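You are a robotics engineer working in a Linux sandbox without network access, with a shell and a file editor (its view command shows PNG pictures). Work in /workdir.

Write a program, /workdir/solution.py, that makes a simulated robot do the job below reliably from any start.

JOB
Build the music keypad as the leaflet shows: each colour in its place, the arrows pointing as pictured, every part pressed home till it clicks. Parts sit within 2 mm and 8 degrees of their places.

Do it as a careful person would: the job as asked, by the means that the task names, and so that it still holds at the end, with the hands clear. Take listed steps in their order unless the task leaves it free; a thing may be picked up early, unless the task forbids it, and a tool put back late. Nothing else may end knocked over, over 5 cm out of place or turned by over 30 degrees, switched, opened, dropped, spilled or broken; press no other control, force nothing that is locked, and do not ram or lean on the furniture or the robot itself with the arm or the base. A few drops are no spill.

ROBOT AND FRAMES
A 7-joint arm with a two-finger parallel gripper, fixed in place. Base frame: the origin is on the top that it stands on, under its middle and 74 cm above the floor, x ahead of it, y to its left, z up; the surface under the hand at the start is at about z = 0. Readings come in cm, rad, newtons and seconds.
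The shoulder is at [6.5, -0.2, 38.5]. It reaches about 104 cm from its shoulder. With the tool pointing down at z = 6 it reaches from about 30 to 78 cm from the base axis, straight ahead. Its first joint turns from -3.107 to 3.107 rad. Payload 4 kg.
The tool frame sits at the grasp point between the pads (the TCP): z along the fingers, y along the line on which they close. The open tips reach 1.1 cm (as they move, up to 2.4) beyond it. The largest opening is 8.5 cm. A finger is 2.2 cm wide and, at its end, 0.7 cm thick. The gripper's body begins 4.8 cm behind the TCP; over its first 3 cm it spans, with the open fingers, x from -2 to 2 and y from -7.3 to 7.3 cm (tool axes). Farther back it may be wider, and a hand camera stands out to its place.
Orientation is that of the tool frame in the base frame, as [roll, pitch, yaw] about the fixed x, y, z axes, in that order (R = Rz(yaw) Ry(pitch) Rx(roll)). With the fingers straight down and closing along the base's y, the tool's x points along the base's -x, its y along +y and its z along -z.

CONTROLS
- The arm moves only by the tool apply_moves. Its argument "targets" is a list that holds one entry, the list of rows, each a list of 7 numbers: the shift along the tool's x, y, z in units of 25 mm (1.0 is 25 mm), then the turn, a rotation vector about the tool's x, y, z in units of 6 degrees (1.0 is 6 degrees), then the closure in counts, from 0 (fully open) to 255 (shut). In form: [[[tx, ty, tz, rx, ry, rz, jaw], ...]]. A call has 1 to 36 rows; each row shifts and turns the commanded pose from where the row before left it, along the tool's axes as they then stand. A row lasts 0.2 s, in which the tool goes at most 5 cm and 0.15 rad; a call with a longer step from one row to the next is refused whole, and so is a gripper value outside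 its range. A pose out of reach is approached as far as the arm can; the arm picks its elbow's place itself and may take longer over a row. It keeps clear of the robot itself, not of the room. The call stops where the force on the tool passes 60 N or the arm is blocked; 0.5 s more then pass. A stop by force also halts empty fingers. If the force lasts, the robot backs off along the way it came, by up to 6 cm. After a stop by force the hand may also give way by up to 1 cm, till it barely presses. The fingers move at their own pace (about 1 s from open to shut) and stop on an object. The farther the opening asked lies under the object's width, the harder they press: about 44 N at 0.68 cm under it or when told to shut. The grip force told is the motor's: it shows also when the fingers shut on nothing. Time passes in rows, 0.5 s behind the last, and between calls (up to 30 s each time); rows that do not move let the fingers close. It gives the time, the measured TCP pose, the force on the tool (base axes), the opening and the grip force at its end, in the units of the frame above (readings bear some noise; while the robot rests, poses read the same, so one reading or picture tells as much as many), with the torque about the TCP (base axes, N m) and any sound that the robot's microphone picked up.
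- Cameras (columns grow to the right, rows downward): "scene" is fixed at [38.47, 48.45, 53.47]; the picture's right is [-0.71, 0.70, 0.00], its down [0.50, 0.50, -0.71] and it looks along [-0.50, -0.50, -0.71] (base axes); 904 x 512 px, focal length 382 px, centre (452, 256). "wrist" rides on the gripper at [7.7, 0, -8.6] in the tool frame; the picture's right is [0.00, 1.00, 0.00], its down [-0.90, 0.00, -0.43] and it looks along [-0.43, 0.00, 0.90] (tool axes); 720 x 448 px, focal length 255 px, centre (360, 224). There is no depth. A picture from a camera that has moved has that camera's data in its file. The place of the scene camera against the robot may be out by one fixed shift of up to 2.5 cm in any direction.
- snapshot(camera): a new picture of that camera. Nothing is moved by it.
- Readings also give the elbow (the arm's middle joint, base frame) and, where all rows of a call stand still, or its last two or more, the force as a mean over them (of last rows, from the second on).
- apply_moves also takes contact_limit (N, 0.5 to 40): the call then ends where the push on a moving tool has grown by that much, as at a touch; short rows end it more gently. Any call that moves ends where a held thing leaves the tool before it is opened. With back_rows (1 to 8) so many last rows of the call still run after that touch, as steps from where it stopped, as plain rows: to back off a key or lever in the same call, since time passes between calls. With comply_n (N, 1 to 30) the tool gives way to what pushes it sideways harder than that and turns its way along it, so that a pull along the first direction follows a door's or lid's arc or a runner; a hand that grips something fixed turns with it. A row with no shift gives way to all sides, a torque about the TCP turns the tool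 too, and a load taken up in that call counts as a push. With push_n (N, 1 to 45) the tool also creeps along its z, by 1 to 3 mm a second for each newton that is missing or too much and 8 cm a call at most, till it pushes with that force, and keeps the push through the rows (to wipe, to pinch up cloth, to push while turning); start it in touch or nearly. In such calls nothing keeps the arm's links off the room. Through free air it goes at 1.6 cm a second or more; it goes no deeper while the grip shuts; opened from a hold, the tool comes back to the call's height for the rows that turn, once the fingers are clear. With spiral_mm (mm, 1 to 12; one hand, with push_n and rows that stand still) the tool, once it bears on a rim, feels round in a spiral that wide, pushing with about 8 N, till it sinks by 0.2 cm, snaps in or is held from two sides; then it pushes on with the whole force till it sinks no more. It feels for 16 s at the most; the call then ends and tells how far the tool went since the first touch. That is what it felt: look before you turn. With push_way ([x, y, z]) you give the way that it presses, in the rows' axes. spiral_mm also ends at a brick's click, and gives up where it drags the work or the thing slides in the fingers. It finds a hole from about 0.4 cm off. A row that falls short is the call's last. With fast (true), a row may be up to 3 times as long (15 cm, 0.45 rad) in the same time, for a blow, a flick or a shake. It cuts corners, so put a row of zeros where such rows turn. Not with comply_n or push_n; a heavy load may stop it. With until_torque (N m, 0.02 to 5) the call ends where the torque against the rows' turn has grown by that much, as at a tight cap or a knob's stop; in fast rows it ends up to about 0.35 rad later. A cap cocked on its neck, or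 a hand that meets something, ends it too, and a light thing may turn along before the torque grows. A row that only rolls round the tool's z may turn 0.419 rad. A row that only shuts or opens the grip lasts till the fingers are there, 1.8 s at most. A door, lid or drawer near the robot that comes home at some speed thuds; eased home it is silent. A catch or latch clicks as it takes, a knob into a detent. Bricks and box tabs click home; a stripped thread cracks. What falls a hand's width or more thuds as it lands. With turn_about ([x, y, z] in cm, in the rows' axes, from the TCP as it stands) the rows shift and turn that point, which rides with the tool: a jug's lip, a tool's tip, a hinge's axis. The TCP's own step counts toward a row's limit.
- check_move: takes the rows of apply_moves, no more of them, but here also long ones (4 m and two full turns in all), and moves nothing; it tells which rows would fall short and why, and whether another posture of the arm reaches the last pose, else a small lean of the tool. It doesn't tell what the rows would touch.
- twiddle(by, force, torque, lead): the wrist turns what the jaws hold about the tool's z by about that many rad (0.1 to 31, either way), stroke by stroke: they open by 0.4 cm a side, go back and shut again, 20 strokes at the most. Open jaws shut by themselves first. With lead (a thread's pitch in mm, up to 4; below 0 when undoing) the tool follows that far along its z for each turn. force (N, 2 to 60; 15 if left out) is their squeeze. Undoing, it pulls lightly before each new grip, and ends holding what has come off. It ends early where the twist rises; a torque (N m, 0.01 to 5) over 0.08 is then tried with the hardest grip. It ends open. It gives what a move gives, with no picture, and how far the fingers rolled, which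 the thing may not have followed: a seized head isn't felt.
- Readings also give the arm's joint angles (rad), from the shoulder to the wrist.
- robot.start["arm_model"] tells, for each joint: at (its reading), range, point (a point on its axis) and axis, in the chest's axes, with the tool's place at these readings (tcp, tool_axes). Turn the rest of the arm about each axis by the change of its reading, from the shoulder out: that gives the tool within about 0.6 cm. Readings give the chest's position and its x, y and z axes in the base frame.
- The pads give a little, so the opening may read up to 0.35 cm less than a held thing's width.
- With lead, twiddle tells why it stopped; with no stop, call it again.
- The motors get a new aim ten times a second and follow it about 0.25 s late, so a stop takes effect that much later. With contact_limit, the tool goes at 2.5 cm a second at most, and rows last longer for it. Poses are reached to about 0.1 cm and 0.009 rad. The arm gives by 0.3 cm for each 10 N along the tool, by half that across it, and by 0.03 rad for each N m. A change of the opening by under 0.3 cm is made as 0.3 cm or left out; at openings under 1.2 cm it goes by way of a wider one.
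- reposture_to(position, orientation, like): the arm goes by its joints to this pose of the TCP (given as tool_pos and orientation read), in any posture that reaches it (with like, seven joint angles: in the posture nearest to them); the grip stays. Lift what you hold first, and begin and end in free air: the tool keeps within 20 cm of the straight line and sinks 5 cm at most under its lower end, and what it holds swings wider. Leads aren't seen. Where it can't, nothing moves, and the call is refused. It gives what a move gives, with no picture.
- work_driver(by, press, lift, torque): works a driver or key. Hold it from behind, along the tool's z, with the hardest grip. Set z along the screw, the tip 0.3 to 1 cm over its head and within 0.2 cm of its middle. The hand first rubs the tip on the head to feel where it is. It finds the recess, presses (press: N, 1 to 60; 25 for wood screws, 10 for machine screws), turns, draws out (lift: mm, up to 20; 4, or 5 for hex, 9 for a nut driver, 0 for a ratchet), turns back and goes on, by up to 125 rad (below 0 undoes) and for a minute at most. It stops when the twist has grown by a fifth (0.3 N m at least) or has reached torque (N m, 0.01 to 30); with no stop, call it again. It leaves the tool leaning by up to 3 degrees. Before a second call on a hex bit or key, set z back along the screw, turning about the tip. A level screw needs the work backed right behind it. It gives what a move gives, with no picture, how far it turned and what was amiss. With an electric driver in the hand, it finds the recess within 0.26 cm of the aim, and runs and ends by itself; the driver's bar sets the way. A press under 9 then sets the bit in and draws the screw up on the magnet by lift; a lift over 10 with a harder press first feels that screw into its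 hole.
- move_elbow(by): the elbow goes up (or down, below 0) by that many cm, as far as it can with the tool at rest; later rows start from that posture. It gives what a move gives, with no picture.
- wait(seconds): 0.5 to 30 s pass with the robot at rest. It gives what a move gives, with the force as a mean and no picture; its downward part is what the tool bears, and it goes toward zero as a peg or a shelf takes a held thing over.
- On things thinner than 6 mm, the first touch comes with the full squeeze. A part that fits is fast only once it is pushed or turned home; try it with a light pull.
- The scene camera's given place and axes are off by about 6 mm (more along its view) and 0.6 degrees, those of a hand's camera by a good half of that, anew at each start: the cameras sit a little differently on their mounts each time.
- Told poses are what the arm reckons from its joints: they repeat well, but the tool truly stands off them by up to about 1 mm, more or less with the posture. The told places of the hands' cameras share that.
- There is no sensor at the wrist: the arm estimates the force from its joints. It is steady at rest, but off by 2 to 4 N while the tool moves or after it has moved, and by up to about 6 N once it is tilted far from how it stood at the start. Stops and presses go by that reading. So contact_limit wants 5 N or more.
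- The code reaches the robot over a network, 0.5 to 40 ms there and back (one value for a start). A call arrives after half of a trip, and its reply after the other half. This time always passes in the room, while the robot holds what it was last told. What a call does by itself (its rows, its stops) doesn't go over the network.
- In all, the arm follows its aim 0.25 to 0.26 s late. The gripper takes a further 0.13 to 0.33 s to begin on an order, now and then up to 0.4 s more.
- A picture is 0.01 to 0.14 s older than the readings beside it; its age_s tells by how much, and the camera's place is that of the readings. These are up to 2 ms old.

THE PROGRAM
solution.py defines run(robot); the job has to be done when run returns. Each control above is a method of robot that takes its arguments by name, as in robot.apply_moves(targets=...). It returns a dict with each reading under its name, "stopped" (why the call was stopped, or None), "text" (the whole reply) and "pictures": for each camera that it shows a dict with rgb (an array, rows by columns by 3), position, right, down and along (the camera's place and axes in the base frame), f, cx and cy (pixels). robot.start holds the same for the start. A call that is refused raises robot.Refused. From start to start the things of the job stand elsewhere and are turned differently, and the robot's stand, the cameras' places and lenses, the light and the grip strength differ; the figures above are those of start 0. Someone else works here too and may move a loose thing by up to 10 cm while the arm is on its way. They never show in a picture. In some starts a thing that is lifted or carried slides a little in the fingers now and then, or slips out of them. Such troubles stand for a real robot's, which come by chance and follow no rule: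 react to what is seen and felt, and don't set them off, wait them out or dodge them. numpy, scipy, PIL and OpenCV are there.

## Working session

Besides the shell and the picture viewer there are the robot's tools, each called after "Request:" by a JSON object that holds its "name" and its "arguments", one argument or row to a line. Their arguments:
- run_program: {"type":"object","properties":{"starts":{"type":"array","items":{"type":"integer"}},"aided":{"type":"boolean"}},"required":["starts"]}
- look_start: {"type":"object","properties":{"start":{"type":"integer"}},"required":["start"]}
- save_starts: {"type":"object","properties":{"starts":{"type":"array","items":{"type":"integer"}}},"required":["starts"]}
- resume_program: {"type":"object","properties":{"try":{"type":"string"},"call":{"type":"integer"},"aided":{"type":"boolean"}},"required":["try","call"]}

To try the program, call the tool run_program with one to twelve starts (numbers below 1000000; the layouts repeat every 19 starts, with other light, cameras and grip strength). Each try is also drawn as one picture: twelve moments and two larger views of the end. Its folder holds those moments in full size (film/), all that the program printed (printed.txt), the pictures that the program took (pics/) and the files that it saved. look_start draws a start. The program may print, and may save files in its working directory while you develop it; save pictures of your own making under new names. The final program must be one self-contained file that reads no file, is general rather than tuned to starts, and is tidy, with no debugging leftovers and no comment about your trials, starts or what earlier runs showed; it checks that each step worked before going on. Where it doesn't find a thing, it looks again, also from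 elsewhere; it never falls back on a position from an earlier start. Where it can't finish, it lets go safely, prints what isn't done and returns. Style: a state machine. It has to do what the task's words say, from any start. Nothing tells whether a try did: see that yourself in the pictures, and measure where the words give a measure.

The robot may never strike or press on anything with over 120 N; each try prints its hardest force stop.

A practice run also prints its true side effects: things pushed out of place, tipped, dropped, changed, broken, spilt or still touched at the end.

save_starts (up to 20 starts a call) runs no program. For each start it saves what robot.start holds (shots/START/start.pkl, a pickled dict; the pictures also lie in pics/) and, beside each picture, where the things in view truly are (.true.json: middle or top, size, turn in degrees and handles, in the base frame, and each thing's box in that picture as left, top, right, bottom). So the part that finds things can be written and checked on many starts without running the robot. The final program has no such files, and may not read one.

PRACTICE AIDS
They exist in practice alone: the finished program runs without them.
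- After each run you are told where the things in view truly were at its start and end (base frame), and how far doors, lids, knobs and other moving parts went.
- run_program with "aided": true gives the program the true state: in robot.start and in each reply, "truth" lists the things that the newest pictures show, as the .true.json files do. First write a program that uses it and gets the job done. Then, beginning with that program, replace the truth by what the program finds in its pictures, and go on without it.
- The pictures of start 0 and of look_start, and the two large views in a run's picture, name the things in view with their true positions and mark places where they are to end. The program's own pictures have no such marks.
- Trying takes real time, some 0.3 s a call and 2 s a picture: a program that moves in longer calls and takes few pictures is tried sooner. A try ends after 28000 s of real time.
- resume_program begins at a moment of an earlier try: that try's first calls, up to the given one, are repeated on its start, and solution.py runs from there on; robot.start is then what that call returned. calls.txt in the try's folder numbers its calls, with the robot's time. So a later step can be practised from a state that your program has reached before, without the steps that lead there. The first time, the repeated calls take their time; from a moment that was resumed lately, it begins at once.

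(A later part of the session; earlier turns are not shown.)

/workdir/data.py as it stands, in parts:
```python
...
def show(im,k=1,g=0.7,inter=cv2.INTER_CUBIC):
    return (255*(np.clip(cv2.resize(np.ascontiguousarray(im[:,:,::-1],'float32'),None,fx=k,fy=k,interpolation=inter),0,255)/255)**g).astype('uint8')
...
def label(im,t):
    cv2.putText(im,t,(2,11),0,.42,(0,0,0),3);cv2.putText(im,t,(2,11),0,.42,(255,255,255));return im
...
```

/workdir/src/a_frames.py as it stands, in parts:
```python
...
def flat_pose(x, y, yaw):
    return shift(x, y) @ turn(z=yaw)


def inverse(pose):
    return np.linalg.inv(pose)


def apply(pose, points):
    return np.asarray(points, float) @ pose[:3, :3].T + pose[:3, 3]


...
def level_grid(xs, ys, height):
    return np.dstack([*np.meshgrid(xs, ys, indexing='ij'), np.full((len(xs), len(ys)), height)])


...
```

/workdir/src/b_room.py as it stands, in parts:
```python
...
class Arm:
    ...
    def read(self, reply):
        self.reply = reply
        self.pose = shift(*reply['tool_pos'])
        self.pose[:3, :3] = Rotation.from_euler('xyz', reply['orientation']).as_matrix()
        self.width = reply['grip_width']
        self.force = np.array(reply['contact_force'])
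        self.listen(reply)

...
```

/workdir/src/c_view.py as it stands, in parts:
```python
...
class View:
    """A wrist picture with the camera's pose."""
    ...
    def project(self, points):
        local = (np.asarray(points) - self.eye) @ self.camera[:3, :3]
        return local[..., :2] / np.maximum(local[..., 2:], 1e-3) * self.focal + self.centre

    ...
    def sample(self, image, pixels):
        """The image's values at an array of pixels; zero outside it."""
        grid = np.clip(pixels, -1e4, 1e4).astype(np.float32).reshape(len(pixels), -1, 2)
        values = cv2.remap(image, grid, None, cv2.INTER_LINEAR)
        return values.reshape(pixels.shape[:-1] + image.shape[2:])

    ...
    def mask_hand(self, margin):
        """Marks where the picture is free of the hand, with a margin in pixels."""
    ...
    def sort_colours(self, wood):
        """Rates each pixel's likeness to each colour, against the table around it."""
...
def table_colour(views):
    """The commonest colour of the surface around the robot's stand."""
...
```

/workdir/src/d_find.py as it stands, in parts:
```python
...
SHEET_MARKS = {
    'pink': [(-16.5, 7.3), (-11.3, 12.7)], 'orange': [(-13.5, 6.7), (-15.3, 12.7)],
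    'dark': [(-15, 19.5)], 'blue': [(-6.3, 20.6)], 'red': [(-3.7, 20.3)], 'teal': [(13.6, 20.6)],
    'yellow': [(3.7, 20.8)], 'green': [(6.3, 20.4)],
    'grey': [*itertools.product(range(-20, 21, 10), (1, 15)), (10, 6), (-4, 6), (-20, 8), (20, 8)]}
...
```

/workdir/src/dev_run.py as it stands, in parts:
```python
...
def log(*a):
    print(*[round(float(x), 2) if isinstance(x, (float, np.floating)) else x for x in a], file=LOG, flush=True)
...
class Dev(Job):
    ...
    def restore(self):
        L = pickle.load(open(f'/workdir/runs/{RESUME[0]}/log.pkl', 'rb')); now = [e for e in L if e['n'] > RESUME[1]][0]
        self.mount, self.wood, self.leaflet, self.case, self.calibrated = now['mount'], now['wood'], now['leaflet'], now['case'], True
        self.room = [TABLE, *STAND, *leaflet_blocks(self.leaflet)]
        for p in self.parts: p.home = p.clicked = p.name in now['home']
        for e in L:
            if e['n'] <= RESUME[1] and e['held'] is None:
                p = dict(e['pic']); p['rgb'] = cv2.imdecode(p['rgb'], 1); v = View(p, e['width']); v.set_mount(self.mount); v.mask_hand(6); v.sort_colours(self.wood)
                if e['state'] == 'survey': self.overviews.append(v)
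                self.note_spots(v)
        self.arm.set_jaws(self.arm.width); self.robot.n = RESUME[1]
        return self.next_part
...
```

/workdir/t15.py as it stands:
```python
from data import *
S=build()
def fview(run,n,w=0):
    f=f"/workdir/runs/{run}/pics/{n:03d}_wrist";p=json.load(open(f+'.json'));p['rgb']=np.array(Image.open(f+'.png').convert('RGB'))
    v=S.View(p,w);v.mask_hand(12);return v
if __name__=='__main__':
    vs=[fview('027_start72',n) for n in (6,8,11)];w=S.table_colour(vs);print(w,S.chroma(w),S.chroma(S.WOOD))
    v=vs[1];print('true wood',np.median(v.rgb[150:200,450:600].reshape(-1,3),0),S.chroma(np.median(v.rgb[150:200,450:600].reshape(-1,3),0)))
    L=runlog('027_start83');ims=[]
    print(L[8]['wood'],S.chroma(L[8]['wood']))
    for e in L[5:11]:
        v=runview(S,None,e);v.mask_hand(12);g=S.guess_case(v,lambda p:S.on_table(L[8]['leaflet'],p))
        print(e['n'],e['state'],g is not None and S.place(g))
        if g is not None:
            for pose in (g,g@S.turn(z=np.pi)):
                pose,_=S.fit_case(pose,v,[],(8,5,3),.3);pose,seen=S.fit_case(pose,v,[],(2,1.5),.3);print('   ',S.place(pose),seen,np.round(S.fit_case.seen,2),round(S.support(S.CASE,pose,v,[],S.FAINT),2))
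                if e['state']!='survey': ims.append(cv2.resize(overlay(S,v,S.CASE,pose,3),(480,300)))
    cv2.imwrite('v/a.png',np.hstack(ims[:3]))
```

Request:
{"name": "run_program", "arguments": {
  "starts": [136,137,138,139],
  "aided": true
}}

```text
start 136: the program ran to its end; ended at 458 s after 317 calls; force stops 0; side effects: none; picture: runs/030_start136/film.png
truly, at the start (base frame, cm): keypad case middle [26.6, 29.5, 1.4], turned -117.0 degrees; blue key switch middle [3.0, 24.2, 0.9], turned -142.0 degrees; teal key cap middle [37.1, 5.2, 0.5], turned 96.0 degrees; red key switch middle [30.9, 19.1, 0.9], turned 39.0 degrees; white key cap middle [23.6, 16.9, 0.5], turned 118.0 degrees; yellow key switch middle [29.5, 9.3, 0.9], turned 58.0 degrees; pink key cap middle [58.7, 10.0, 0.5], turned -36.0 degrees; green key switch middle [22.3, 9.0, 0.9], turned 79.0 degrees; orange key cap middle [33.2, -3.8, 0.5], turned 172.0 degrees; volume knob middle [31.1, 14.0, 0.8], turned 57.0 degrees; keypad leaflet middle [33.1, 47.7, 13.3], turned -6.0 degrees
truly, at the end (base frame, cm): keypad case middle [26.7, 29.4, 1.4], turned -117.0 degrees; teal key cap middle [28.6, 33.1, 2.9], turned -116.0 degrees; white key cap middle [27.7, 31.4, 2.9], turned -117.0 degrees; pink key cap middle [26.9, 29.7, 2.9], turned -27.0 degrees; orange key cap middle [26.0, 28.0, 2.9], turned -117.0 degrees; volume knob middle [24.7, 25.5, 2.5], turned 90.0 degrees; switch holder middle [12.2, 17.5, 0.4], turned -6.0 degrees; keypad leaflet middle [33.1, 47.7, 13.3], turned -6.0 degrees
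insert: the red switch slid in the fingers
The keypad is built.
{'blue switch set down': 1, 'red switch set down': 1} calls 317 pics 78 t 457.6 cpu 40 maxf 31

start 137: the program ran to its end; ended at 355 s after 277 calls; force stops 0; side effects: none; picture: runs/030_start137/film.png
truly, at the start (base frame, cm): keypad case middle [37.4, 15.9, 1.4], turned 23.0 degrees; blue key switch middle [21.8, 22.4, 0.9], turned 100.0 degrees; teal key cap middle [36.9, -5.9, 0.5], turned -69.0 degrees; red key switch middle [49.6, 9.2, 0.9], turned 99.0 degrees; white key cap middle [35.1, 5.1, 0.5], turned 148.0 degrees; yellow key switch middle [47.8, 21.8, 0.9], turned 99.0 degrees; pink key cap middle [49.5, 14.0, 0.5], turned 86.0 degrees; green key switch middle [55.2, 6.0, 0.9], turned 12.0 degrees; orange key cap middle [58.7, 15.1, 0.5], turned -83.0 degrees; volume knob middle [40.5, 2.9, 0.8], turned -34.0 degrees
truly, at the end (base frame, cm): keypad case middle [37.4, 15.9, 1.4], turned 23.0 degrees; teal key cap middle [33.6, 14.3, 2.9], turned 23.0 degrees; white key cap middle [35.4, 15.0, 2.9], turned 23.0 degrees; pink key cap middle [37.1, 15.8, 2.9], turned 113.0 degrees; orange key cap middle [38.9, 16.5, 2.9], turned 22.0 degrees; volume knob middle [41.4, 17.6, 2.5], turned -11.0 degrees; switch holder middle [22.0, 14.2, 0.4], turned -4.0 degrees; keypad leaflet middle [47.9, 42.2, 13.3], turned -12.0 degrees
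The keypad is built.
{} calls 277 pics 69 t 355.1 cpu 24 maxf 24

start 138: the program ran to its end; ended at 482 s after 328 calls; force stops 0; side effects: none; picture: runs/030_start138/film.png
truly, at the start (base frame, cm): keypad case middle [26.5, 22.4, 1.4], turned -7.0 degrees; blue key switch middle [25.2, 14.3, 0.9], turned 113.0 degrees; teal key cap middle [45.6, 2.1, 0.5], turned -27.0 degrees; red key switch middle [36.7, 22.9, 0.9], turned 79.0 degrees; white key cap middle [38.8, 27.6, 0.5], turned -132.0 degrees; yellow key switch middle [32.5, 11.2, 0.9], turned -111.0 degrees; pink key cap middle [16.4, 21.7, 0.5], turned -107.0 degrees; green key switch middle [16.0, 10.2, 0.9], turned -49.0 degrees; orange key cap middle [39.4, 37.3, 0.5], turned -68.0 degrees; volume knob middle [31.3, 32.8, 0.8], turned 13.0 degrees
truly, at the end (base frame, cm): keypad case middle [26.5, 22.5, 1.4], turned -8.0 degrees; teal key cap middle [22.4, 23.1, 2.9], turned -8.0 degrees; white key cap middle [24.3, 22.8, 2.9], turned -8.0 degrees; pink key cap middle [26.2, 22.5, 2.9], turned 172.0 degrees; orange key cap middle [28.1, 22.2, 2.9], turned -8.0 degrees; volume knob middle [30.8, 21.8, 2.5], turned -48.0 degrees; switch holder middle [4.9, 18.8, 0.4], turned 5.0 degrees; keypad leaflet middle [8.2, 47.2, 13.3], turned 4.0 degrees
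grasp: the red switch was not gripped well
grasp: the red switch is no longer where it was
The keypad is built.
{'green switch set down': 1} calls 328 pics 86 t 481.6 cpu 46 maxf 27

start 139: the program ran to its end; ended at 343 s after 264 calls; force stops 0; side effects: none; picture: runs/030_start139/film.png
truly, at the start (base frame, cm): keypad case middle [34.0, -22.0, 1.4], turned -75.0 degrees; blue key switch middle [19.2, -38.4, 0.9], turned 54.0 degrees; teal key cap middle [3.5, -26.7, 0.5], turned 17.0 degrees; red key switch middle [23.0, -37.2, 0.9], turned -85.0 degrees; white key cap middle [20.5, -23.1, 0.5], turned -48.0 degrees; yellow key switch middle [14.6, -29.6, 0.9], turned 13.0 degrees; pink key cap middle [8.6, -49.7, 0.5], turned -144.0 degrees; green key switch middle [6.8, -36.1, 0.9], turned -142.0 degrees; orange key cap middle [19.9, -47.1, 0.5], turned -164.0 degrees; volume knob middle [31.5, -43.0, 0.8], turned 16.0 degrees; keypad leaflet middle [50.6, -26.9, 13.3], turned -89.0 degrees
truly, at the end (base frame, cm): keypad case middle [33.9, -22.0, 1.4], turned -75.0 degrees; teal key cap middle [32.8, -18.1, 2.9], turned -75.0 degrees; white key cap middle [33.3, -19.9, 2.9], turned -75.0 degrees; pink key cap middle [33.8, -21.8, 2.9], turned -165.0 degrees; orange key cap middle [34.3, -23.6, 2.9], turned -75.0 degrees; volume knob middle [35.0, -26.3, 2.5], turned -6.0 degrees; switch holder middle [18.8, -14.0, 0.4], turned -89.0 degrees; keypad leaflet middle [50.6, -26.9, 13.3], turned -89.0 degrees
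The keypad is built.
{} calls 264 pics 62 t 343.1 cpu 23 maxf 25
```

```bash
cd /workdir && for r in 030_start138 029_start83 029_start134; do echo == $r; grep -B6 -A9 "not gripped well" runs/$r/log.txt | cut -c1-170; done
```

```text
== 030_start138
seek #62 red switch t 90.8
  measure [36.79 23.04  0.9 ] 0.88 2 0.0
  sure 0.88 [36.86 22.78 -0.01] tilt 0.0 [ 0.16 -0.12 -0.01] ([36.7, 22.9, 0.9], 0)
choose #66 red switch t 94.3
  pick [ 0.64 38.69  2.97  0.74 -0.   -0.  ] to [ 0.87 29.26  3.9  -1.   -0.    0.  ] FIT 2.86
grasp #66 red switch t 94.3
  TROUBLE the red switch was not gripped well [0.81] ([37.2, 15.6, 0.8], 34)
recover #74 red switch t 107.5
seek #74 red switch t 107.5
  measure [36.88 22.83  0.9 ] 0 0 False
  measure [37.19 15.31  0.9 ] 0.86 4 33.39
  sure 0.86 [37.32 15.98  0.09] tilt 33.39 [ 0.04 -0.1   0.04] ([37.2, 15.6, 0.8], 34)
choose #86 red switch t 125.2
  pick [-0.07 28.46  2.83  1.48  0.58 -0.05] to [ 0.87 29.26  3.9  -1.   -0.    0.  ] FIT 2.86
grasp #86 red switch t 125.2
  TROUBLE the red switch is no longer where it was [0.37] ([37.2, 15.6, 0.8], 34)
== 029_start83
seek #64 red switch t 90.0
  measure [68.42 -1.99  0.9 ] 0.86 2 0.0 0.78
  sure 0.86 [68.44 -1.91  0.03] tilt 0.0 [ 0.04 -0.01  0.03] ([68.4, -1.9, 0.9], 0)
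choose #68 red switch t 93.8
  pick [-0.03 62.88  3.01 -0.38 -0.    0.  ] to [ 0.12 50.07  3.9   0.24 -0.   -0.  ] FIT 2.86
grasp #68 red switch t 93.8
  TROUBLE the red switch was not gripped well 0.79 ([68.4, -1.9, 0.9], 0)
recover #76 red switch t 105.5
seek #76 red switch t 105.5
  measure [68.38 -1.91  0.9 ] 0.85 4 0.0 0.72
  sure 0.85 [68.43 -1.94 -0.05] tilt 0.0 [ 0.03 -0.04 -0.05] ([68.4, -1.9, 0.9], 0)
choose #84 red switch t 120.1
  pick [-0.02 62.63  2.93  1.19 -0.   -0.  ] to [ 0.12 50.07  3.9   0.24 -0.   -0.  ] FIT 2.86
grasp #84 red switch t 120.1
  w 1.57 held [-0.48  0.    2.98] sure 0.65
carry #90 red switch t 135.2
== 029_start134
seek #39 blue switch t 64.0
  measure [57.95 33.1   0.9 ] 0.87 2 0.0 0.77
  sure 0.87 [58.07 33.37 -0.02] tilt 0.0 [-0.03 -0.03 -0.02] ([58.1, 33.4, 0.9], 0)
choose #43 blue switch t 68.7
  pick [ 0.56 61.52  2.96  0.75 -0.   -0.  ] to [ 0.21 70.55  3.88 -0.66 -0.    0.  ] FIT 2.86
grasp #43 blue switch t 68.7
  TROUBLE the blue switch was not gripped well 0.83 ([65.8, 29.0, 0.8], 90)
recover #51 blue switch t 83.4
seek #51 blue switch t 83.4
  measure [58.09 33.42  0.9 ] 0 0 False
  measure [66.01 28.79  0.9 ] 0.73 4 81.2 0.54
  sure 0.73 [64.95 29.1   0.63] tilt 81.2 [ 0.02 -0.04 -0.04] ([65.8, 29.0, 0.8], 90)
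choose #63 blue switch t 103.8
  pick [ 0.45 66.48  2.54 -0.19 -0.    0.  ] to [ 0.06 47.42  2.57  0.01 -0.    0.  ] ROUGH 2.93
grasp #63 blue switch t 103.8
  w 1.51 held [-0.8  -0.36  1.9 ] sure 0.73
```

Request:
{"name": "run_program", "arguments": {
  "starts": [140,141,142,143,144,145,146,147,148,149,150,151],
  "aided": true
}}

```text
start 140: the program did not end by itself; ended at 137 s after 77 calls; force stops 0; side effects: pad switch blue is still touched; picture: runs/031_start140/film.png
truly, at the start (base frame, cm): keypad case middle [57.3, 6.5, 1.4], turned 21.0 degrees; blue key switch middle [51.0, -3.1, 0.9], turned 99.0 degrees; teal key cap middle [72.3, 12.6, 0.5], turned -179.0 degrees; red key switch middle [68.4, -1.9, 0.9], turned 67.0 degrees; white key cap middle [54.5, -9.8, 0.5], turned -62.0 degrees; yellow key switch middle [69.2, 8.6, 0.9], turned -107.0 degrees; pink key cap middle [75.6, -5.2, 0.5], turned 46.0 degrees; green key switch middle [38.3, 12.6, 0.9], turned 83.0 degrees; orange key cap middle [48.8, -16.1, 0.5], turned -75.0 degrees; volume knob middle [55.1, -4.1, 0.8], turned -68.0 degrees; keypad leaflet middle [50.2, 29.4, 13.3], turned 0.0 degrees; switch holder middle [39.9, 2.7, 0.4], turned 0.0 degrees
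truly, at the end (base frame, cm): keypad case middle [57.3, 6.5, 1.4], turned 21.0 degrees; blue key switch middle [56.2, -20.0, 5.7], turned 68.0 degrees; teal key cap middle [72.3, 12.6, 0.5], turned -179.0 degrees; red key switch middle [68.4, -1.9, 0.9], turned 67.0 degrees; yellow key switch middle [69.2, 8.6, 0.9], turned -107.0 degrees; pink key cap middle [75.6, -5.2, 0.5], turned 46.0 degrees; orange key cap middle [48.8, -16.1, 0.5], turned -75.0 degrees; volume knob middle [55.1, -4.1, 0.8], turned -68.0 degrees; switch holder middle [39.9, 2.7, 0.4], turned 0.0 degrees

start 141: the program did not end by itself; ended at 336 s after 206 calls; force stops 0; side effects: pad switch green is still touched; picture: runs/031_start141/film.png
truly, at the start (base frame, cm): keypad case middle [14.6, -31.6, 1.4], turned -56.0 degrees; blue key switch middle [25.5, -9.8, 0.9], turned 1.0 degrees; teal key cap middle [41.0, -26.0, 0.5], turned -106.0 degrees; red key switch middle [28.2, -13.1, 0.9], turned 6.0 degrees; white key cap middle [24.9, -28.7, 0.5], turned 128.0 degrees; yellow key switch middle [38.7, -14.2, 0.9], turned -21.0 degrees; pink key cap middle [20.7, -18.1, 0.5], turned -69.0 degrees; green key switch middle [19.8, -9.1, 0.9], turned 125.0 degrees; orange key cap middle [44.5, -33.0, 0.5], turned -43.0 degrees; volume knob middle [27.3, -4.1, 0.8], turned 114.0 degrees; keypad leaflet middle [51.2, 5.0, 13.3], turned -40.0 degrees
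truly, at the end (base frame, cm): keypad case middle [14.6, -31.6, 1.4], turned -56.0 degrees; blue key switch middle [12.3, -28.2, 1.8], turned -56.0 degrees; teal key cap middle [41.0, -26.0, 0.5], turned -106.0 degrees; white key cap middle [24.9, -28.7, 0.5], turned 128.0 degrees; pink key cap middle [20.7, -18.1, 0.5], turned -69.0 degrees; green key switch middle [15.5, -32.9, 1.8], turned 124.0 degrees; orange key cap middle [44.5, -33.0, 0.5], turned -43.0 degrees; volume knob middle [27.3, -4.1, 0.8], turned 114.0 degrees; switch holder middle [17.7, 3.5, 0.4], turned -49.0 degrees

start 142: the program did not end by itself; ended at 177 s after 114 calls; force stops 0; side effects: none; picture: runs/031_start142/film.png
truly, at the start (base frame, cm): keypad case middle [47.9, 38.9, 1.4], turned -68.0 degrees; blue key switch middle [51.9, 27.6, 0.9], turned -100.0 degrees; teal key cap middle [57.1, 18.2, 0.5], turned -178.0 degrees; red key switch middle [53.1, 17.0, 0.9], turned 117.0 degrees; white key cap middle [58.7, 45.7, 0.5], turned -105.0 degrees; yellow key switch middle [59.8, 32.8, 0.9], turned -78.0 degrees; pink key cap middle [61.4, 21.0, 0.5], turned 178.0 degrees; green key switch middle [48.4, 24.3, 0.9], turned -106.0 degrees; orange key cap middle [43.0, 27.2, 0.5], turned -110.0 degrees; volume knob middle [68.2, 17.9, 0.8], turned 43.0 degrees
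truly, at the end (base frame, cm): keypad case middle [47.9, 38.9, 1.4], turned -68.0 degrees; blue key switch middle [46.3, 42.7, 1.8], turned -158.0 degrees; teal key cap middle [57.1, 18.2, 0.5], turned -178.0 degrees; red key switch middle [47.0, 41.0, 1.8], turned 22.0 degrees; white key cap middle [58.7, 45.7, 0.5], turned -105.0 degrees; yellow key switch middle [61.1, 26.3, 0.8], turned -54.0 degrees; pink key cap middle [61.4, 21.0, 0.5], turned 178.0 degrees; green key switch middle [48.4, 24.3, 0.9], turned -106.0 degrees; orange key cap middle [43.0, 27.2, 0.5], turned -110.0 degrees; switch holder middle [35.0, 27.3, 0.4], turned 5.0 degrees; keypad leaflet middle [55.7, 60.5, 13.3], turned 9.0 degrees

start 143: the program ran to its end; ended at 470 s after 320 calls; force stops 0; side effects: none; picture: runs/031_start143/film.png
truly, at the start (base frame, cm): keypad case middle [44.7, 32.0, 1.4], turned -168.0 degrees; blue key switch middle [32.9, 21.3, 0.9], turned 151.0 degrees; teal key cap middle [41.9, 1.2, 0.5], turned 28.0 degrees; red key switch middle [37.1, 7.2, 0.9], turned 87.0 degrees; white key cap middle [47.1, 7.8, 0.5], turned -11.0 degrees; yellow key switch middle [57.9, 18.7, 0.9], turned 174.0 degrees; pink key cap middle [54.4, 28.0, 0.5], turned 39.0 degrees; green key switch middle [40.0, 16.6, 0.9], turned -166.0 degrees; orange key cap middle [24.6, 32.6, 0.5], turned 27.0 degrees; volume knob middle [63.6, 17.5, 0.8], turned -113.0 degrees; keypad leaflet middle [42.2, 50.0, 13.3], turned -8.0 degrees; switch holder middle [22.1, 22.3, 0.4], turned -4.0 degrees
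truly, at the end (base frame, cm): keypad case middle [44.8, 32.1, 1.4], turned -168.0 degrees; teal key cap middle [48.8, 32.9, 2.9], turned -168.0 degrees; white key cap middle [46.9, 32.5, 2.9], turned -168.0 degrees; pink key cap middle [45.0, 32.1, 2.9], turned 12.0 degrees; orange key cap middle [43.2, 31.7, 2.9], turned -168.0 degrees; volume knob middle [40.4, 31.2, 2.5], turned -124.0 degrees; keypad leaflet middle [42.2, 50.0, 13.3], turned -8.0 degrees; switch holder middle [22.1, 22.3, 0.4], turned -4.0 degrees
The keypad is built.
{'teal cap set down': 1, 'white cap set down': 1} calls 320 pics 78 t 470.3 cpu 68 maxf 32

start 144: the program did not end by itself; ended at 67 s after 36 calls; force stops 0; side effects: none; picture: runs/031_start144/film.png
truly, at the start (base frame, cm): keypad case middle [23.2, 32.9, 1.4], turned 98.0 degrees; blue key switch middle [34.9, 13.9, 0.9], turned 48.0 degrees; teal key cap middle [30.2, 29.0, 0.5], turned -140.0 degrees; red key switch middle [30.4, 14.0, 0.9], turned 61.0 degrees; white key cap middle [34.5, 33.9, 0.5], turned 49.0 degrees; yellow key switch middle [23.4, 12.1, 0.9], turned -83.0 degrees; pink key cap middle [47.2, 15.6, 0.5], turned -177.0 degrees; green key switch middle [35.5, 19.8, 0.9], turned 13.0 degrees; orange key cap middle [53.9, 26.8, 0.5], turned -111.0 degrees; volume knob middle [38.3, 25.9, 0.8], turned -62.0 degrees
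truly, at the end (base frame, cm): keypad case middle [23.2, 32.9, 1.4], turned 98.0 degrees; blue key switch middle [33.5, 16.7, 0.9], turned 47.0 degrees; red key switch middle [30.4, 14.0, 0.9], turned 61.0 degrees; yellow key switch middle [23.4, 12.1, 0.9], turned -83.0 degrees; pink key cap middle [47.2, 15.6, 0.5], turned -177.0 degrees; green key switch middle [35.5, 19.8, 0.9], turned 13.0 degrees; orange key cap middle [53.9, 26.8, 0.5], turned -111.0 degrees; volume knob middle [38.3, 25.9, 0.8], turned -62.0 degrees; switch holder middle [11.3, 25.4, 0.4], turned 0.0 degrees; keypad leaflet middle [30.9, 54.1, 13.3], turned 6.0 degrees

start 145: the program ran to its end; ended at 391 s after 283 calls; force stops 0; side effects: none; picture: runs/031_start145/film.png
truly, at the start (base frame, cm): keypad case middle [33.8, 24.9, 1.4], turned 57.0 degrees; blue key switch middle [29.5, 12.7, 0.9], turned 179.0 degrees; teal key cap middle [52.4, 7.3, 0.5], turned 128.0 degrees; red key switch middle [19.7, -3.6, 0.9], turned 67.0 degrees; white key cap middle [44.6, -3.2, 0.5], turned 71.0 degrees; yellow key switch middle [27.5, 6.6, 0.9], turned -82.0 degrees; pink key cap middle [51.4, 23.0, 0.5], turned 108.0 degrees; green key switch middle [25.7, 12.5, 0.9], turned 133.0 degrees; orange key cap middle [46.4, 6.3, 0.5], turned -2.0 degrees; volume knob middle [33.8, 9.8, 0.8], turned -150.0 degrees; keypad leaflet middle [34.4, 43.9, 13.3], turned -5.0 degrees; switch holder middle [13.9, 14.4, 0.4], turned -6.0 degrees
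truly, at the end (base frame, cm): keypad case middle [33.8, 24.9, 1.4], turned 57.0 degrees; teal key cap middle [31.6, 21.4, 2.9], turned 57.0 degrees; white key cap middle [32.6, 23.0, 2.9], turned 57.0 degrees; pink key cap middle [33.6, 24.6, 2.9], turned 146.0 degrees; orange key cap middle [34.7, 26.2, 2.9], turned 57.0 degrees; volume knob middle [36.2, 28.6, 2.5], turned -108.0 degrees; keypad leaflet middle [34.4, 43.9, 13.3], turned -5.0 degrees; switch holder middle [13.9, 14.4, 0.4], turned -6.0 degrees
The keypad is built.
{'red switch set down': 1} calls 283 pics 68 t 390.6 cpu 62 maxf 24

start 146: the program did not end by itself; ended at 64 s after 37 calls; force stops 0; side effects: none; picture: runs/031_start146/film.png
truly, at the start (base frame, cm): keypad case middle [39.6, 34.5, 1.4], turned -116.0 degrees; blue key switch middle [46.4, 27.8, 0.9], turned 98.0 degrees; teal key cap middle [47.1, 13.4, 0.5], turned 59.0 degrees; red key switch middle [44.5, 20.2, 0.9], turned 3.0 degrees; white key cap middle [49.8, 30.3, 0.5], turned 38.0 degrees; yellow key switch middle [53.0, 23.8, 0.9], turned -97.0 degrees; pink key cap middle [54.0, 35.9, 0.5], turned -88.0 degrees; green key switch middle [66.6, 34.8, 0.9], turned -15.0 degrees; orange key cap middle [60.4, 50.9, 0.5], turned -118.0 degrees; volume knob middle [50.7, 49.8, 0.8], turned 36.0 degrees; keypad leaflet middle [22.2, 47.8, 13.3], turned 60.0 degrees; switch holder middle [34.4, 18.0, 0.4], turned 49.0 degrees
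truly, at the end (base frame, cm): keypad case middle [39.6, 34.5, 1.4], turned -116.0 degrees; blue key switch middle [46.4, 27.8, 0.9], turned 98.0 degrees; teal key cap middle [47.1, 13.4, 0.5], turned 59.0 degrees; red key switch middle [44.5, 20.2, 0.9], turned 3.0 degrees; white key cap middle [49.8, 30.3, 0.5], turned 38.0 degrees; pink key cap middle [54.0, 35.9, 0.5], turned -88.0 degrees; green key switch middle [66.6, 34.8, 0.9], turned -15.0 degrees; orange key cap middle [60.4, 50.9, 0.5], turned -118.0 degrees; volume knob middle [50.7, 49.8, 0.8], turned 36.0 degrees; switch holder middle [34.4, 18.0, 0.4], turned 49.0 degrees; keypad leaflet middle [22.2, 47.8, 13.3], turned 60.0 degrees

start 147: the program did not end by itself; ended at 53 s after 34 calls; force stops 0; side effects: none; picture: runs/031_start147/film.png
truly, at the start (base frame, cm): keypad case middle [18.3, -33.5, 1.4], turned -67.0 degrees; blue key switch middle [28.7, -22.6, 0.9], turned 91.0 degrees; teal key cap middle [16.7, -48.7, 0.5], turned 23.0 degrees; red key switch middle [27.4, -31.8, 0.9], turned -96.0 degrees; white key cap middle [6.8, -26.0, 0.5], turned 71.0 degrees; yellow key switch middle [25.4, -40.9, 0.9], turned -23.0 degrees; pink key cap middle [19.4, -52.8, 0.5], turned -7.0 degrees; green key switch middle [-2.0, -40.7, 0.9], turned -5.0 degrees; orange key cap middle [8.2, -38.0, 0.5], turned 78.0 degrees; volume knob middle [10.2, -59.7, 0.8], turned 137.0 degrees; keypad leaflet middle [45.4, -30.0, 13.3], turned -104.0 degrees; switch holder middle [18.7, -15.5, 0.4], turned -91.0 degrees
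truly, at the end (base frame, cm): keypad case middle [18.3, -33.5, 1.4], turned -67.0 degrees; blue key switch middle [28.7, -22.6, 0.9], turned 91.0 degrees; teal key cap middle [16.7, -48.7, 0.5], turned 23.0 degrees; red key switch middle [27.4, -31.8, 0.9], turned -96.0 degrees; white key cap middle [6.8, -26.0, 0.5], turned 71.0 degrees; green key switch middle [-2.0, -40.7, 0.9], turned -5.0 degrees; orange key cap middle [8.2, -38.0, 0.5], turned 78.0 degrees; volume knob middle [10.2, -59.7, 0.8], turned 137.0 degrees; switch holder middle [18.7, -15.5, 0.4], turned -91.0 degrees; keypad leaflet middle [45.4, -30.0, 13.3], turned -104.0 degrees

start 148: the program ran to its end; ended at 443 s after 292 calls; force stops 0; side effects: none; picture: runs/031_start148/film.png
truly, at the start (base frame, cm): keypad case middle [28.4, -48.0, 1.4], turned -117.0 degrees; blue key switch middle [36.6, -12.9, 0.9], turned -9.0 degrees; teal key cap middle [29.4, -21.8, 0.5], turned 131.0 degrees; red key switch middle [18.6, -25.9, 0.9], turned -46.0 degrees; white key cap middle [31.1, -1.7, 0.5], turned -103.0 degrees; yellow key switch middle [28.6, -28.2, 0.9], turned 171.0 degrees; pink key cap middle [18.6, -21.0, 0.5], turned 7.0 degrees; green key switch middle [19.8, -16.9, 0.9], turned 162.0 degrees; orange key cap middle [17.2, -45.5, 0.5], turned 176.0 degrees; volume knob middle [38.4, -24.5, 0.8], turned 36.0 degrees; keypad leaflet middle [54.9, -23.9, 13.3], turned -93.0 degrees; switch holder middle [24.2, -6.2, 0.4], turned -85.0 degrees
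truly, at the end (base frame, cm): keypad case middle [28.4, -48.0, 1.4], turned -117.0 degrees; teal key cap middle [30.3, -44.4, 2.9], turned -117.0 degrees; white key cap middle [29.4, -46.1, 2.9], turned -117.0 degrees; pink key cap middle [28.5, -47.8, 2.9], turned -27.0 degrees; orange key cap middle [27.7, -49.5, 2.9], turned -117.0 degrees; volume knob middle [26.4, -52.0, 2.5], turned -50.0 degrees; keypad leaflet middle [54.9, -23.9, 13.3], turned -93.0 degrees; switch holder middle [24.2, -6.2, 0.4], turned -85.0 degrees
The keypad is built.
{} calls 292 pics 74 t 442.6 cpu 54 maxf 26

start 149: the program ran to its end; ended at 445 s after 320 calls; force stops 0; side effects: none; picture: runs/031_start149/film.png
truly, at the start (base frame, cm): keypad case middle [34.9, 14.5, 1.4], turned 51.0 degrees; blue key switch middle [2.0, 23.4, 0.9], turned 19.0 degrees; teal key cap middle [48.0, 13.4, 0.5], turned 74.0 degrees; red key switch middle [43.2, 28.4, 0.9], turned 31.0 degrees; white key cap middle [50.4, 25.4, 0.5], turned 139.0 degrees; yellow key switch middle [45.5, 23.6, 0.9], turned -1.0 degrees; pink key cap middle [59.0, 26.5, 0.5], turned 122.0 degrees; green key switch middle [22.2, 34.0, 0.9], turned -51.0 degrees; orange key cap middle [52.6, 19.4, 0.5], turned 39.0 degrees; volume knob middle [30.6, 24.2, 0.8], turned 128.0 degrees
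truly, at the end (base frame, cm): keypad case middle [34.9, 14.5, 1.4], turned 51.0 degrees; teal key cap middle [32.3, 11.3, 2.9], turned 51.0 degrees; white key cap middle [33.5, 12.8, 2.9], turned 51.0 degrees; pink key cap middle [34.7, 14.3, 2.9], turned 141.0 degrees; orange key cap middle [35.9, 15.8, 2.9], turned 51.0 degrees; volume knob middle [37.7, 17.9, 2.5], turned 134.0 degrees; switch holder middle [15.3, 22.7, 0.4], turned 3.0 degrees; keypad leaflet middle [21.4, 52.6, 13.3], turned 9.0 degrees
grasp: the white cap was not gripped well
The keypad is built.
{'blue switch set down': 1} calls 320 pics 82 t 445.4 cpu 67 maxf 31

start 150: the program did not end by itself; ended at 79 s after 47 calls; force stops 0; side effects: pad switch blue is still touched; picture: runs/031_start150/film.png
truly, at the start (base frame, cm): keypad case middle [56.5, 45.5, 1.4], turned 120.0 degrees; blue key switch middle [30.5, 47.0, 0.9], turned 9.0 degrees; teal key cap middle [41.0, 32.5, 0.5], turned -173.0 degrees; red key switch middle [49.1, 36.4, 0.9], turned 145.0 degrees; white key cap middle [60.4, 14.1, 0.5], turned 166.0 degrees; yellow key switch middle [48.5, 30.7, 0.9], turned -93.0 degrees; pink key cap middle [72.7, 24.4, 0.5], turned -166.0 degrees; green key switch middle [59.1, 20.6, 0.9], turned 37.0 degrees; orange key cap middle [44.7, 42.1, 0.5], turned -37.0 degrees; volume knob middle [58.4, 30.7, 0.8], turned 124.0 degrees; switch holder middle [31.7, 32.0, 0.4], turned 2.0 degrees; keypad leaflet middle [49.2, 64.4, 13.3], turned 4.0 degrees
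truly, at the end (base frame, cm): keypad case middle [60.7, 42.3, 1.4], turned 119.0 degrees; blue key switch middle [58.8, 46.2, 5.6], turned -153.0 degrees; teal key cap middle [41.0, 32.5, 0.5], turned -173.0 degrees; red key switch middle [49.1, 36.4, 0.9], turned 145.0 degrees; white key cap middle [60.4, 14.1, 0.5], turned 166.0 degrees; yellow key switch middle [48.5, 30.7, 0.9], turned -93.0 degrees; pink key cap middle [72.7, 24.4, 0.5], turned -166.0 degrees; green key switch middle [59.1, 20.6, 0.9], turned 37.0 degrees; orange key cap middle [44.7, 42.1, 0.5], turned -37.0 degrees; volume knob middle [58.4, 30.7, 0.8], turned 124.0 degrees; keypad leaflet middle [49.2, 64.4, 13.3], turned 4.0 degrees; switch holder middle [31.7, 32.0, 0.4], turned 2.0 degrees

start 151: the program ran to its end; ended at 412 s after 291 calls; force stops 0; side effects: none; picture: runs/031_start151/film.png
truly, at the start (base frame, cm): keypad case middle [32.8, 31.6, 1.4], turned 12.0 degrees; teal key cap middle [18.1, 22.7, 0.5], turned 90.0 degrees; red key switch middle [32.9, 23.4, 0.9], turned -94.0 degrees; white key cap middle [31.3, 10.3, 0.5], turned -161.0 degrees; yellow key switch middle [16.2, 13.1, 0.9], turned 22.0 degrees; pink key cap middle [56.8, 30.1, 0.5], turned -134.0 degrees; green key switch middle [30.2, 5.2, 0.9], turned -17.0 degrees; orange key cap middle [23.2, 31.8, 0.5], turned -52.0 degrees; volume knob middle [31.1, 16.5, 0.8], turned -14.0 degrees
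truly, at the end (base frame, cm): keypad case middle [32.8, 31.7, 1.4], turned 12.0 degrees; teal key cap middle [28.8, 30.8, 2.9], turned 12.0 degrees; white key cap middle [30.6, 31.2, 2.9], turned 12.0 degrees; pink key cap middle [32.5, 31.6, 2.9], turned -167.0 degrees; orange key cap middle [34.3, 32.0, 2.9], turned 12.0 degrees; volume knob middle [37.1, 32.6, 2.5], turned -33.0 degrees; keypad leaflet middle [26.9, 52.6, 13.3], turned -4.0 degrees; switch holder middle [8.7, 22.3, 0.4], turned 6.0 degrees
The keypad is built.
{'yellow switch set down': 1} calls 291 pics 70 t 411.9 cpu 56 maxf 24
```

```bash
cd /workdir; free -m; nproc; cat /sys/fs/cgroup/memory.max /sys/fs/cgroup/memory.peak /sys/fs/cgroup/memory.events 2>/dev/null; dmesg 2>/dev/null | tail -5; df -h . | tail -1; du -sh runs; for s in 140 141 142 144 146 147 150; do echo == $s; ls runs/031_start$s; cat runs/031_start$s/printed.txt | tail -3; tail -n 2 runs/031_start$s/calls.txt | cut -c1-150; tail -n 3 runs/031_start$s/log.txt | cut -c1-150; done
```

```text
               total        used        free      shared  buff/cache   available
Mem:            3984         325        3604          13         275        3659
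Swap:              0           0           0
2
/dev/vda        252G  4.4G   77G   6% /
2.7G	runs
== 140
calls.txt
film
film.png
log.txt
pics
printed.txt
solution.py
76 133.3 s apply_moves
77 136.6 s apply_moves
grasp #70 blue switch t 120.2
  w 1.56 held [-1.49  0.    2.08] sure 0.83
set_down #76 blue switch t 133.3
== 141
calls.txt
film
film.png
log.txt
pics
printed.txt
solution.py
205 335.4 s apply_moves
206 336.4 s apply_moves
     #203 [15.62, -33.45, 5.16] [0.4, -0.2, 7.4] 0.0 
     #204 [15.64, -33.46, 5.12] [0.2, 0.6, 14.6] 0.0 
     #205 [15.6, -33.43, 5.02] [-0.2, 0.8, 22.6] 0.0  heard: snap
== 142
calls.txt
film
film.png
log.txt
pics
printed.txt
solution.py
113 176.9 s apply_moves
114 176.9 s snapshot
verify #102 red switch t 155.1
  share red switch True [0.76 1.  ] [-0.01 -0.    0.01] case [0.98 0.9 ] [47.85 38.92 -0.  ]
seek #104 yellow switch t 156.8
== 144
calls.txt
film
film.png
log.txt
pics
printed.txt
solution.py
35 66.7 s apply_moves
36 66.7 s snapshot
calibrate #19 None t 35.9
  mount [-0.15 -0.03 -0.75] [0.03 0.03 0.02 0.03 0.01 0.01] [23.17 32.95  0.  ]
seek #32 blue switch t 52.8
== 146
calls.txt
film
film.png
log.txt
pics
printed.txt
solution.py
36 61.9 s apply_moves
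37 63.7 s move_elbow
  votes 12.83 11 [22. 48.  0.] 60.0 [158.   126.48  88.17]
find_case #25 None t 40.5
calibrate #27 None t 48.7
== 147
calls.txt
film
film.png
log.txt
pics
printed.txt
solution.py
33 52.7 s apply_moves
34 52.7 s snapshot
choose #32 blue switch t 46.1
  pick [-0.79 32.35  2.96 -0.76 -0.    0.  ] to [-1.22 32.06  3.88  0.05 -0.   -0.  ] FIT 2.86
grasp #32 blue switch t 46.1
== 150
calls.txt
film
film.png
log.txt
pics
printed.txt
solution.py
46 79.1 s apply_moves
47 79.1 s snapshot
insert #40 blue switch t 70.3
  lost case [0.05 0.  ]
find_case #41 blue switch t 70.3
```

View /workdir/v/a.png

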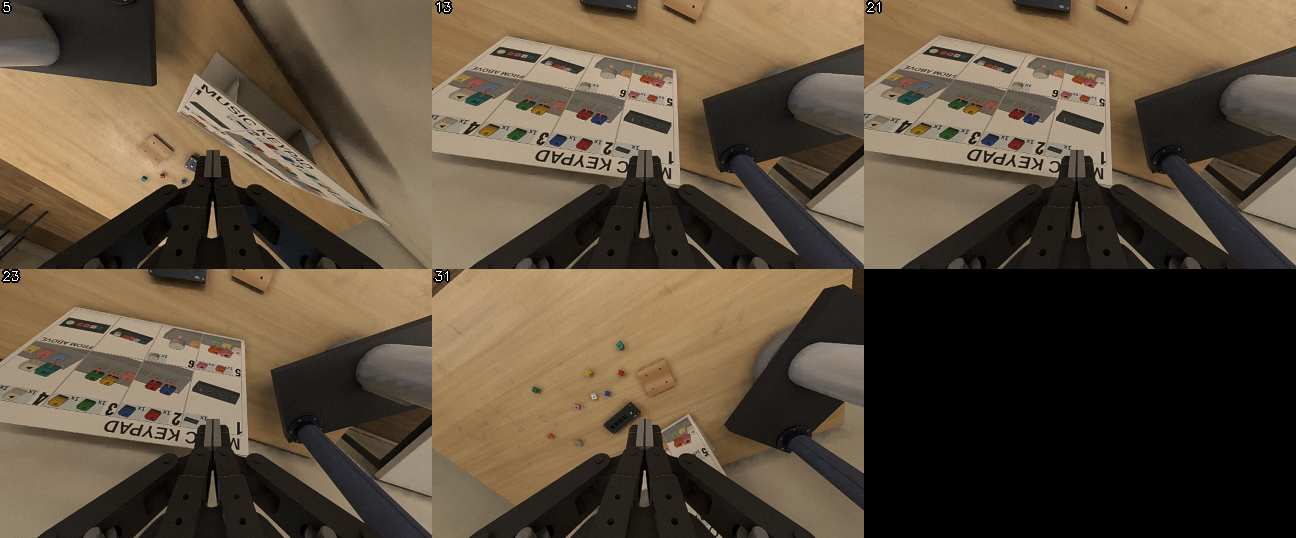

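```bash
cd /workdir && cat > t21.py <<'EOF'
from t15 import *
import os
D={}
for d in sorted(glob.glob('runs/0[23]*_start*')):
    run=d[5:]
    try:
        t=open(d+'/log.txt').read()
        if 'votes' not in t: continue
    except Exception: continue
    st=int(run.split('start')[1]);l=[x for x in t.splitlines() if 'votes' in x][0].replace('[',' ').replace(']',' ').split();n=int(l[2])
    pics=[]
    if os.path.exists(d+'/log.pkl'):
        L=pickle.load(open(d+'/log.pkl','rb'))
        if 'pic' not in L[0]: continue
        pics=[(e['pic'],e['width']) for e in L if e['state']=='survey']
    else:
        for f in sorted(glob.glob(d+'/pics/*wrist.png'))[1:n+1]:
            p=json.load(open(f[:-4]+'.json'));p['rgb']=cv2.imencode('.jpg',np.array(Image.open(f).convert('RGB')),[cv2.IMWRITE_JPEG_QUALITY, 97, cv2.IMWRITE_JPEG_SAMPLING_FACTOR, cv2.IMWRITE_JPEG_SAMPLING_FACTOR_444])[1];pics.append((p,0))
    if len(pics)==n: D[st]=(pics,[float(x) for x in (l[3],l[4],l[6])],float(l[1]))
os.makedirs('sv',exist_ok=True)
for st,x in D.items(): pickle.dump(x,open(f'sv/{st}.pkl','wb'))
print({k:v[2] for k,v in D.items()})
EOF
python3 t21.py; cat > t22.py <<'EOF'
from t15 import *
def load(st,n=None):
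    pics,pose,votes=pickle.load(open(f'sv/{st}.pkl','rb'));vs=[]
    for p,w in pics[:n]:
        p=dict(p);p['rgb']=cv2.imdecode(p['rgb'],1);v=S.View(p,w);v.mask_hand(12);vs.append(v)
    w=S.table_colour(vs[:3])
    for v in vs: v.sort_colours(w)
    return vs,S.flat_pose(*pose[:2],np.radians(pose[2])),w
if __name__=='__main__':
  ims=[]
  for st in (146,148,134,142,131,147):
    vs,pose,w=load(st,-2);out=[]
    for c,sp in S.SHEET_MARKS.items():
        X=S.apply(pose@S.SHEET,[(s,t,0) for s,t in sp]);a=sum(v.sample(v.colour[c]*v.free,v.project(X)) for v in vs);n=sum(v.sample(v.free,v.project(X)) for v in vs)
        r=a/np.maximum(n,1);out+=[c,r.round(1) if c!='grey' else r.mean().round(2)]
    print(st,*out)
    g=S.level_grid(np.arange(-22,22,.1),np.arange(31,-1,-.1),0).transpose(1,0,2);X=S.apply(pose@S.SHEET,g)
    v=max(vs,key=lambda v:v.sample(v.free,v.project(X)).mean()*S.apply(S.inverse(pose@S.SHEET),v.eye)[2])
    ims.append(label(show(v.sample(v.rgb,v.project(X))*S.WOOD/w,1,.8).copy(),str(st)))
  cv2.imwrite('v/a.png',np.vstack([np.hstack(ims[:3]),np.hstack(ims[3:])]))
EOF
python3 t22.py
```

```text
{1: 33.46, 3: 37.2, 5: 33.14, 8: 20.71, 13: 21.37, 16: 35.52, 17: 25.68, 18: 31.2, 2: 31.17, 6: 30.87, 10: 35.55, 4: 32.09, 9: 22.97, 68: 33.26, 71: 32.68, 76: 31.56, 83: 28.66, 88: 36.43, 130: 36.96, 131: 25.21, 132: 36.15, 133: 28.49, 134: 22.71, 135: 29.16, 72: 36.76, 136: 32.45, 137: 35.98, 138: 29.71, 139: 33.38, 140: 30.08, 141: 33.57, 142: 23.38, 143: 33.3, 144: 33.05, 145: 28.1, 146: 12.83, 147: 37.19, 148: 20.78, 149: 26.81, 150: 30.73, 151: 34.99}
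146 pink [0.5 0.8] orange [0.4 0.4] dark [0.9] blue [0.] red [0.5] teal [0.5] yellow [0.5] green [0.5] grey 0.94
148 pink [1.  0.6] orange [0.9 0.6] dark [1.] blue [0.5] red [0.5] teal [0.5] yellow [0.5] green [0.5] grey 0.8
134 pink [0.9 0.6] orange [0.9 0.6] dark [0.6] blue [0.6] red [0.6] teal [0.5] yellow [0.5] green [0.5] grey 0.93
142 pink [1. 1.] orange [1. 1.] dark [1.] blue [1.] red [1.] teal [0.] yellow [0.] green [0.] grey 0.87
131 pink [1. 1.] orange [1.  0.5] dark [1.] blue [1.] red [1.] teal [0.] yellow [0.] green [0.] grey 0.93
147 pink [1. 1.] orange [1. 1.] dark [1.] blue [1.] red [1.] teal [1.] yellow [1.] green [1.] grey 1.0
```

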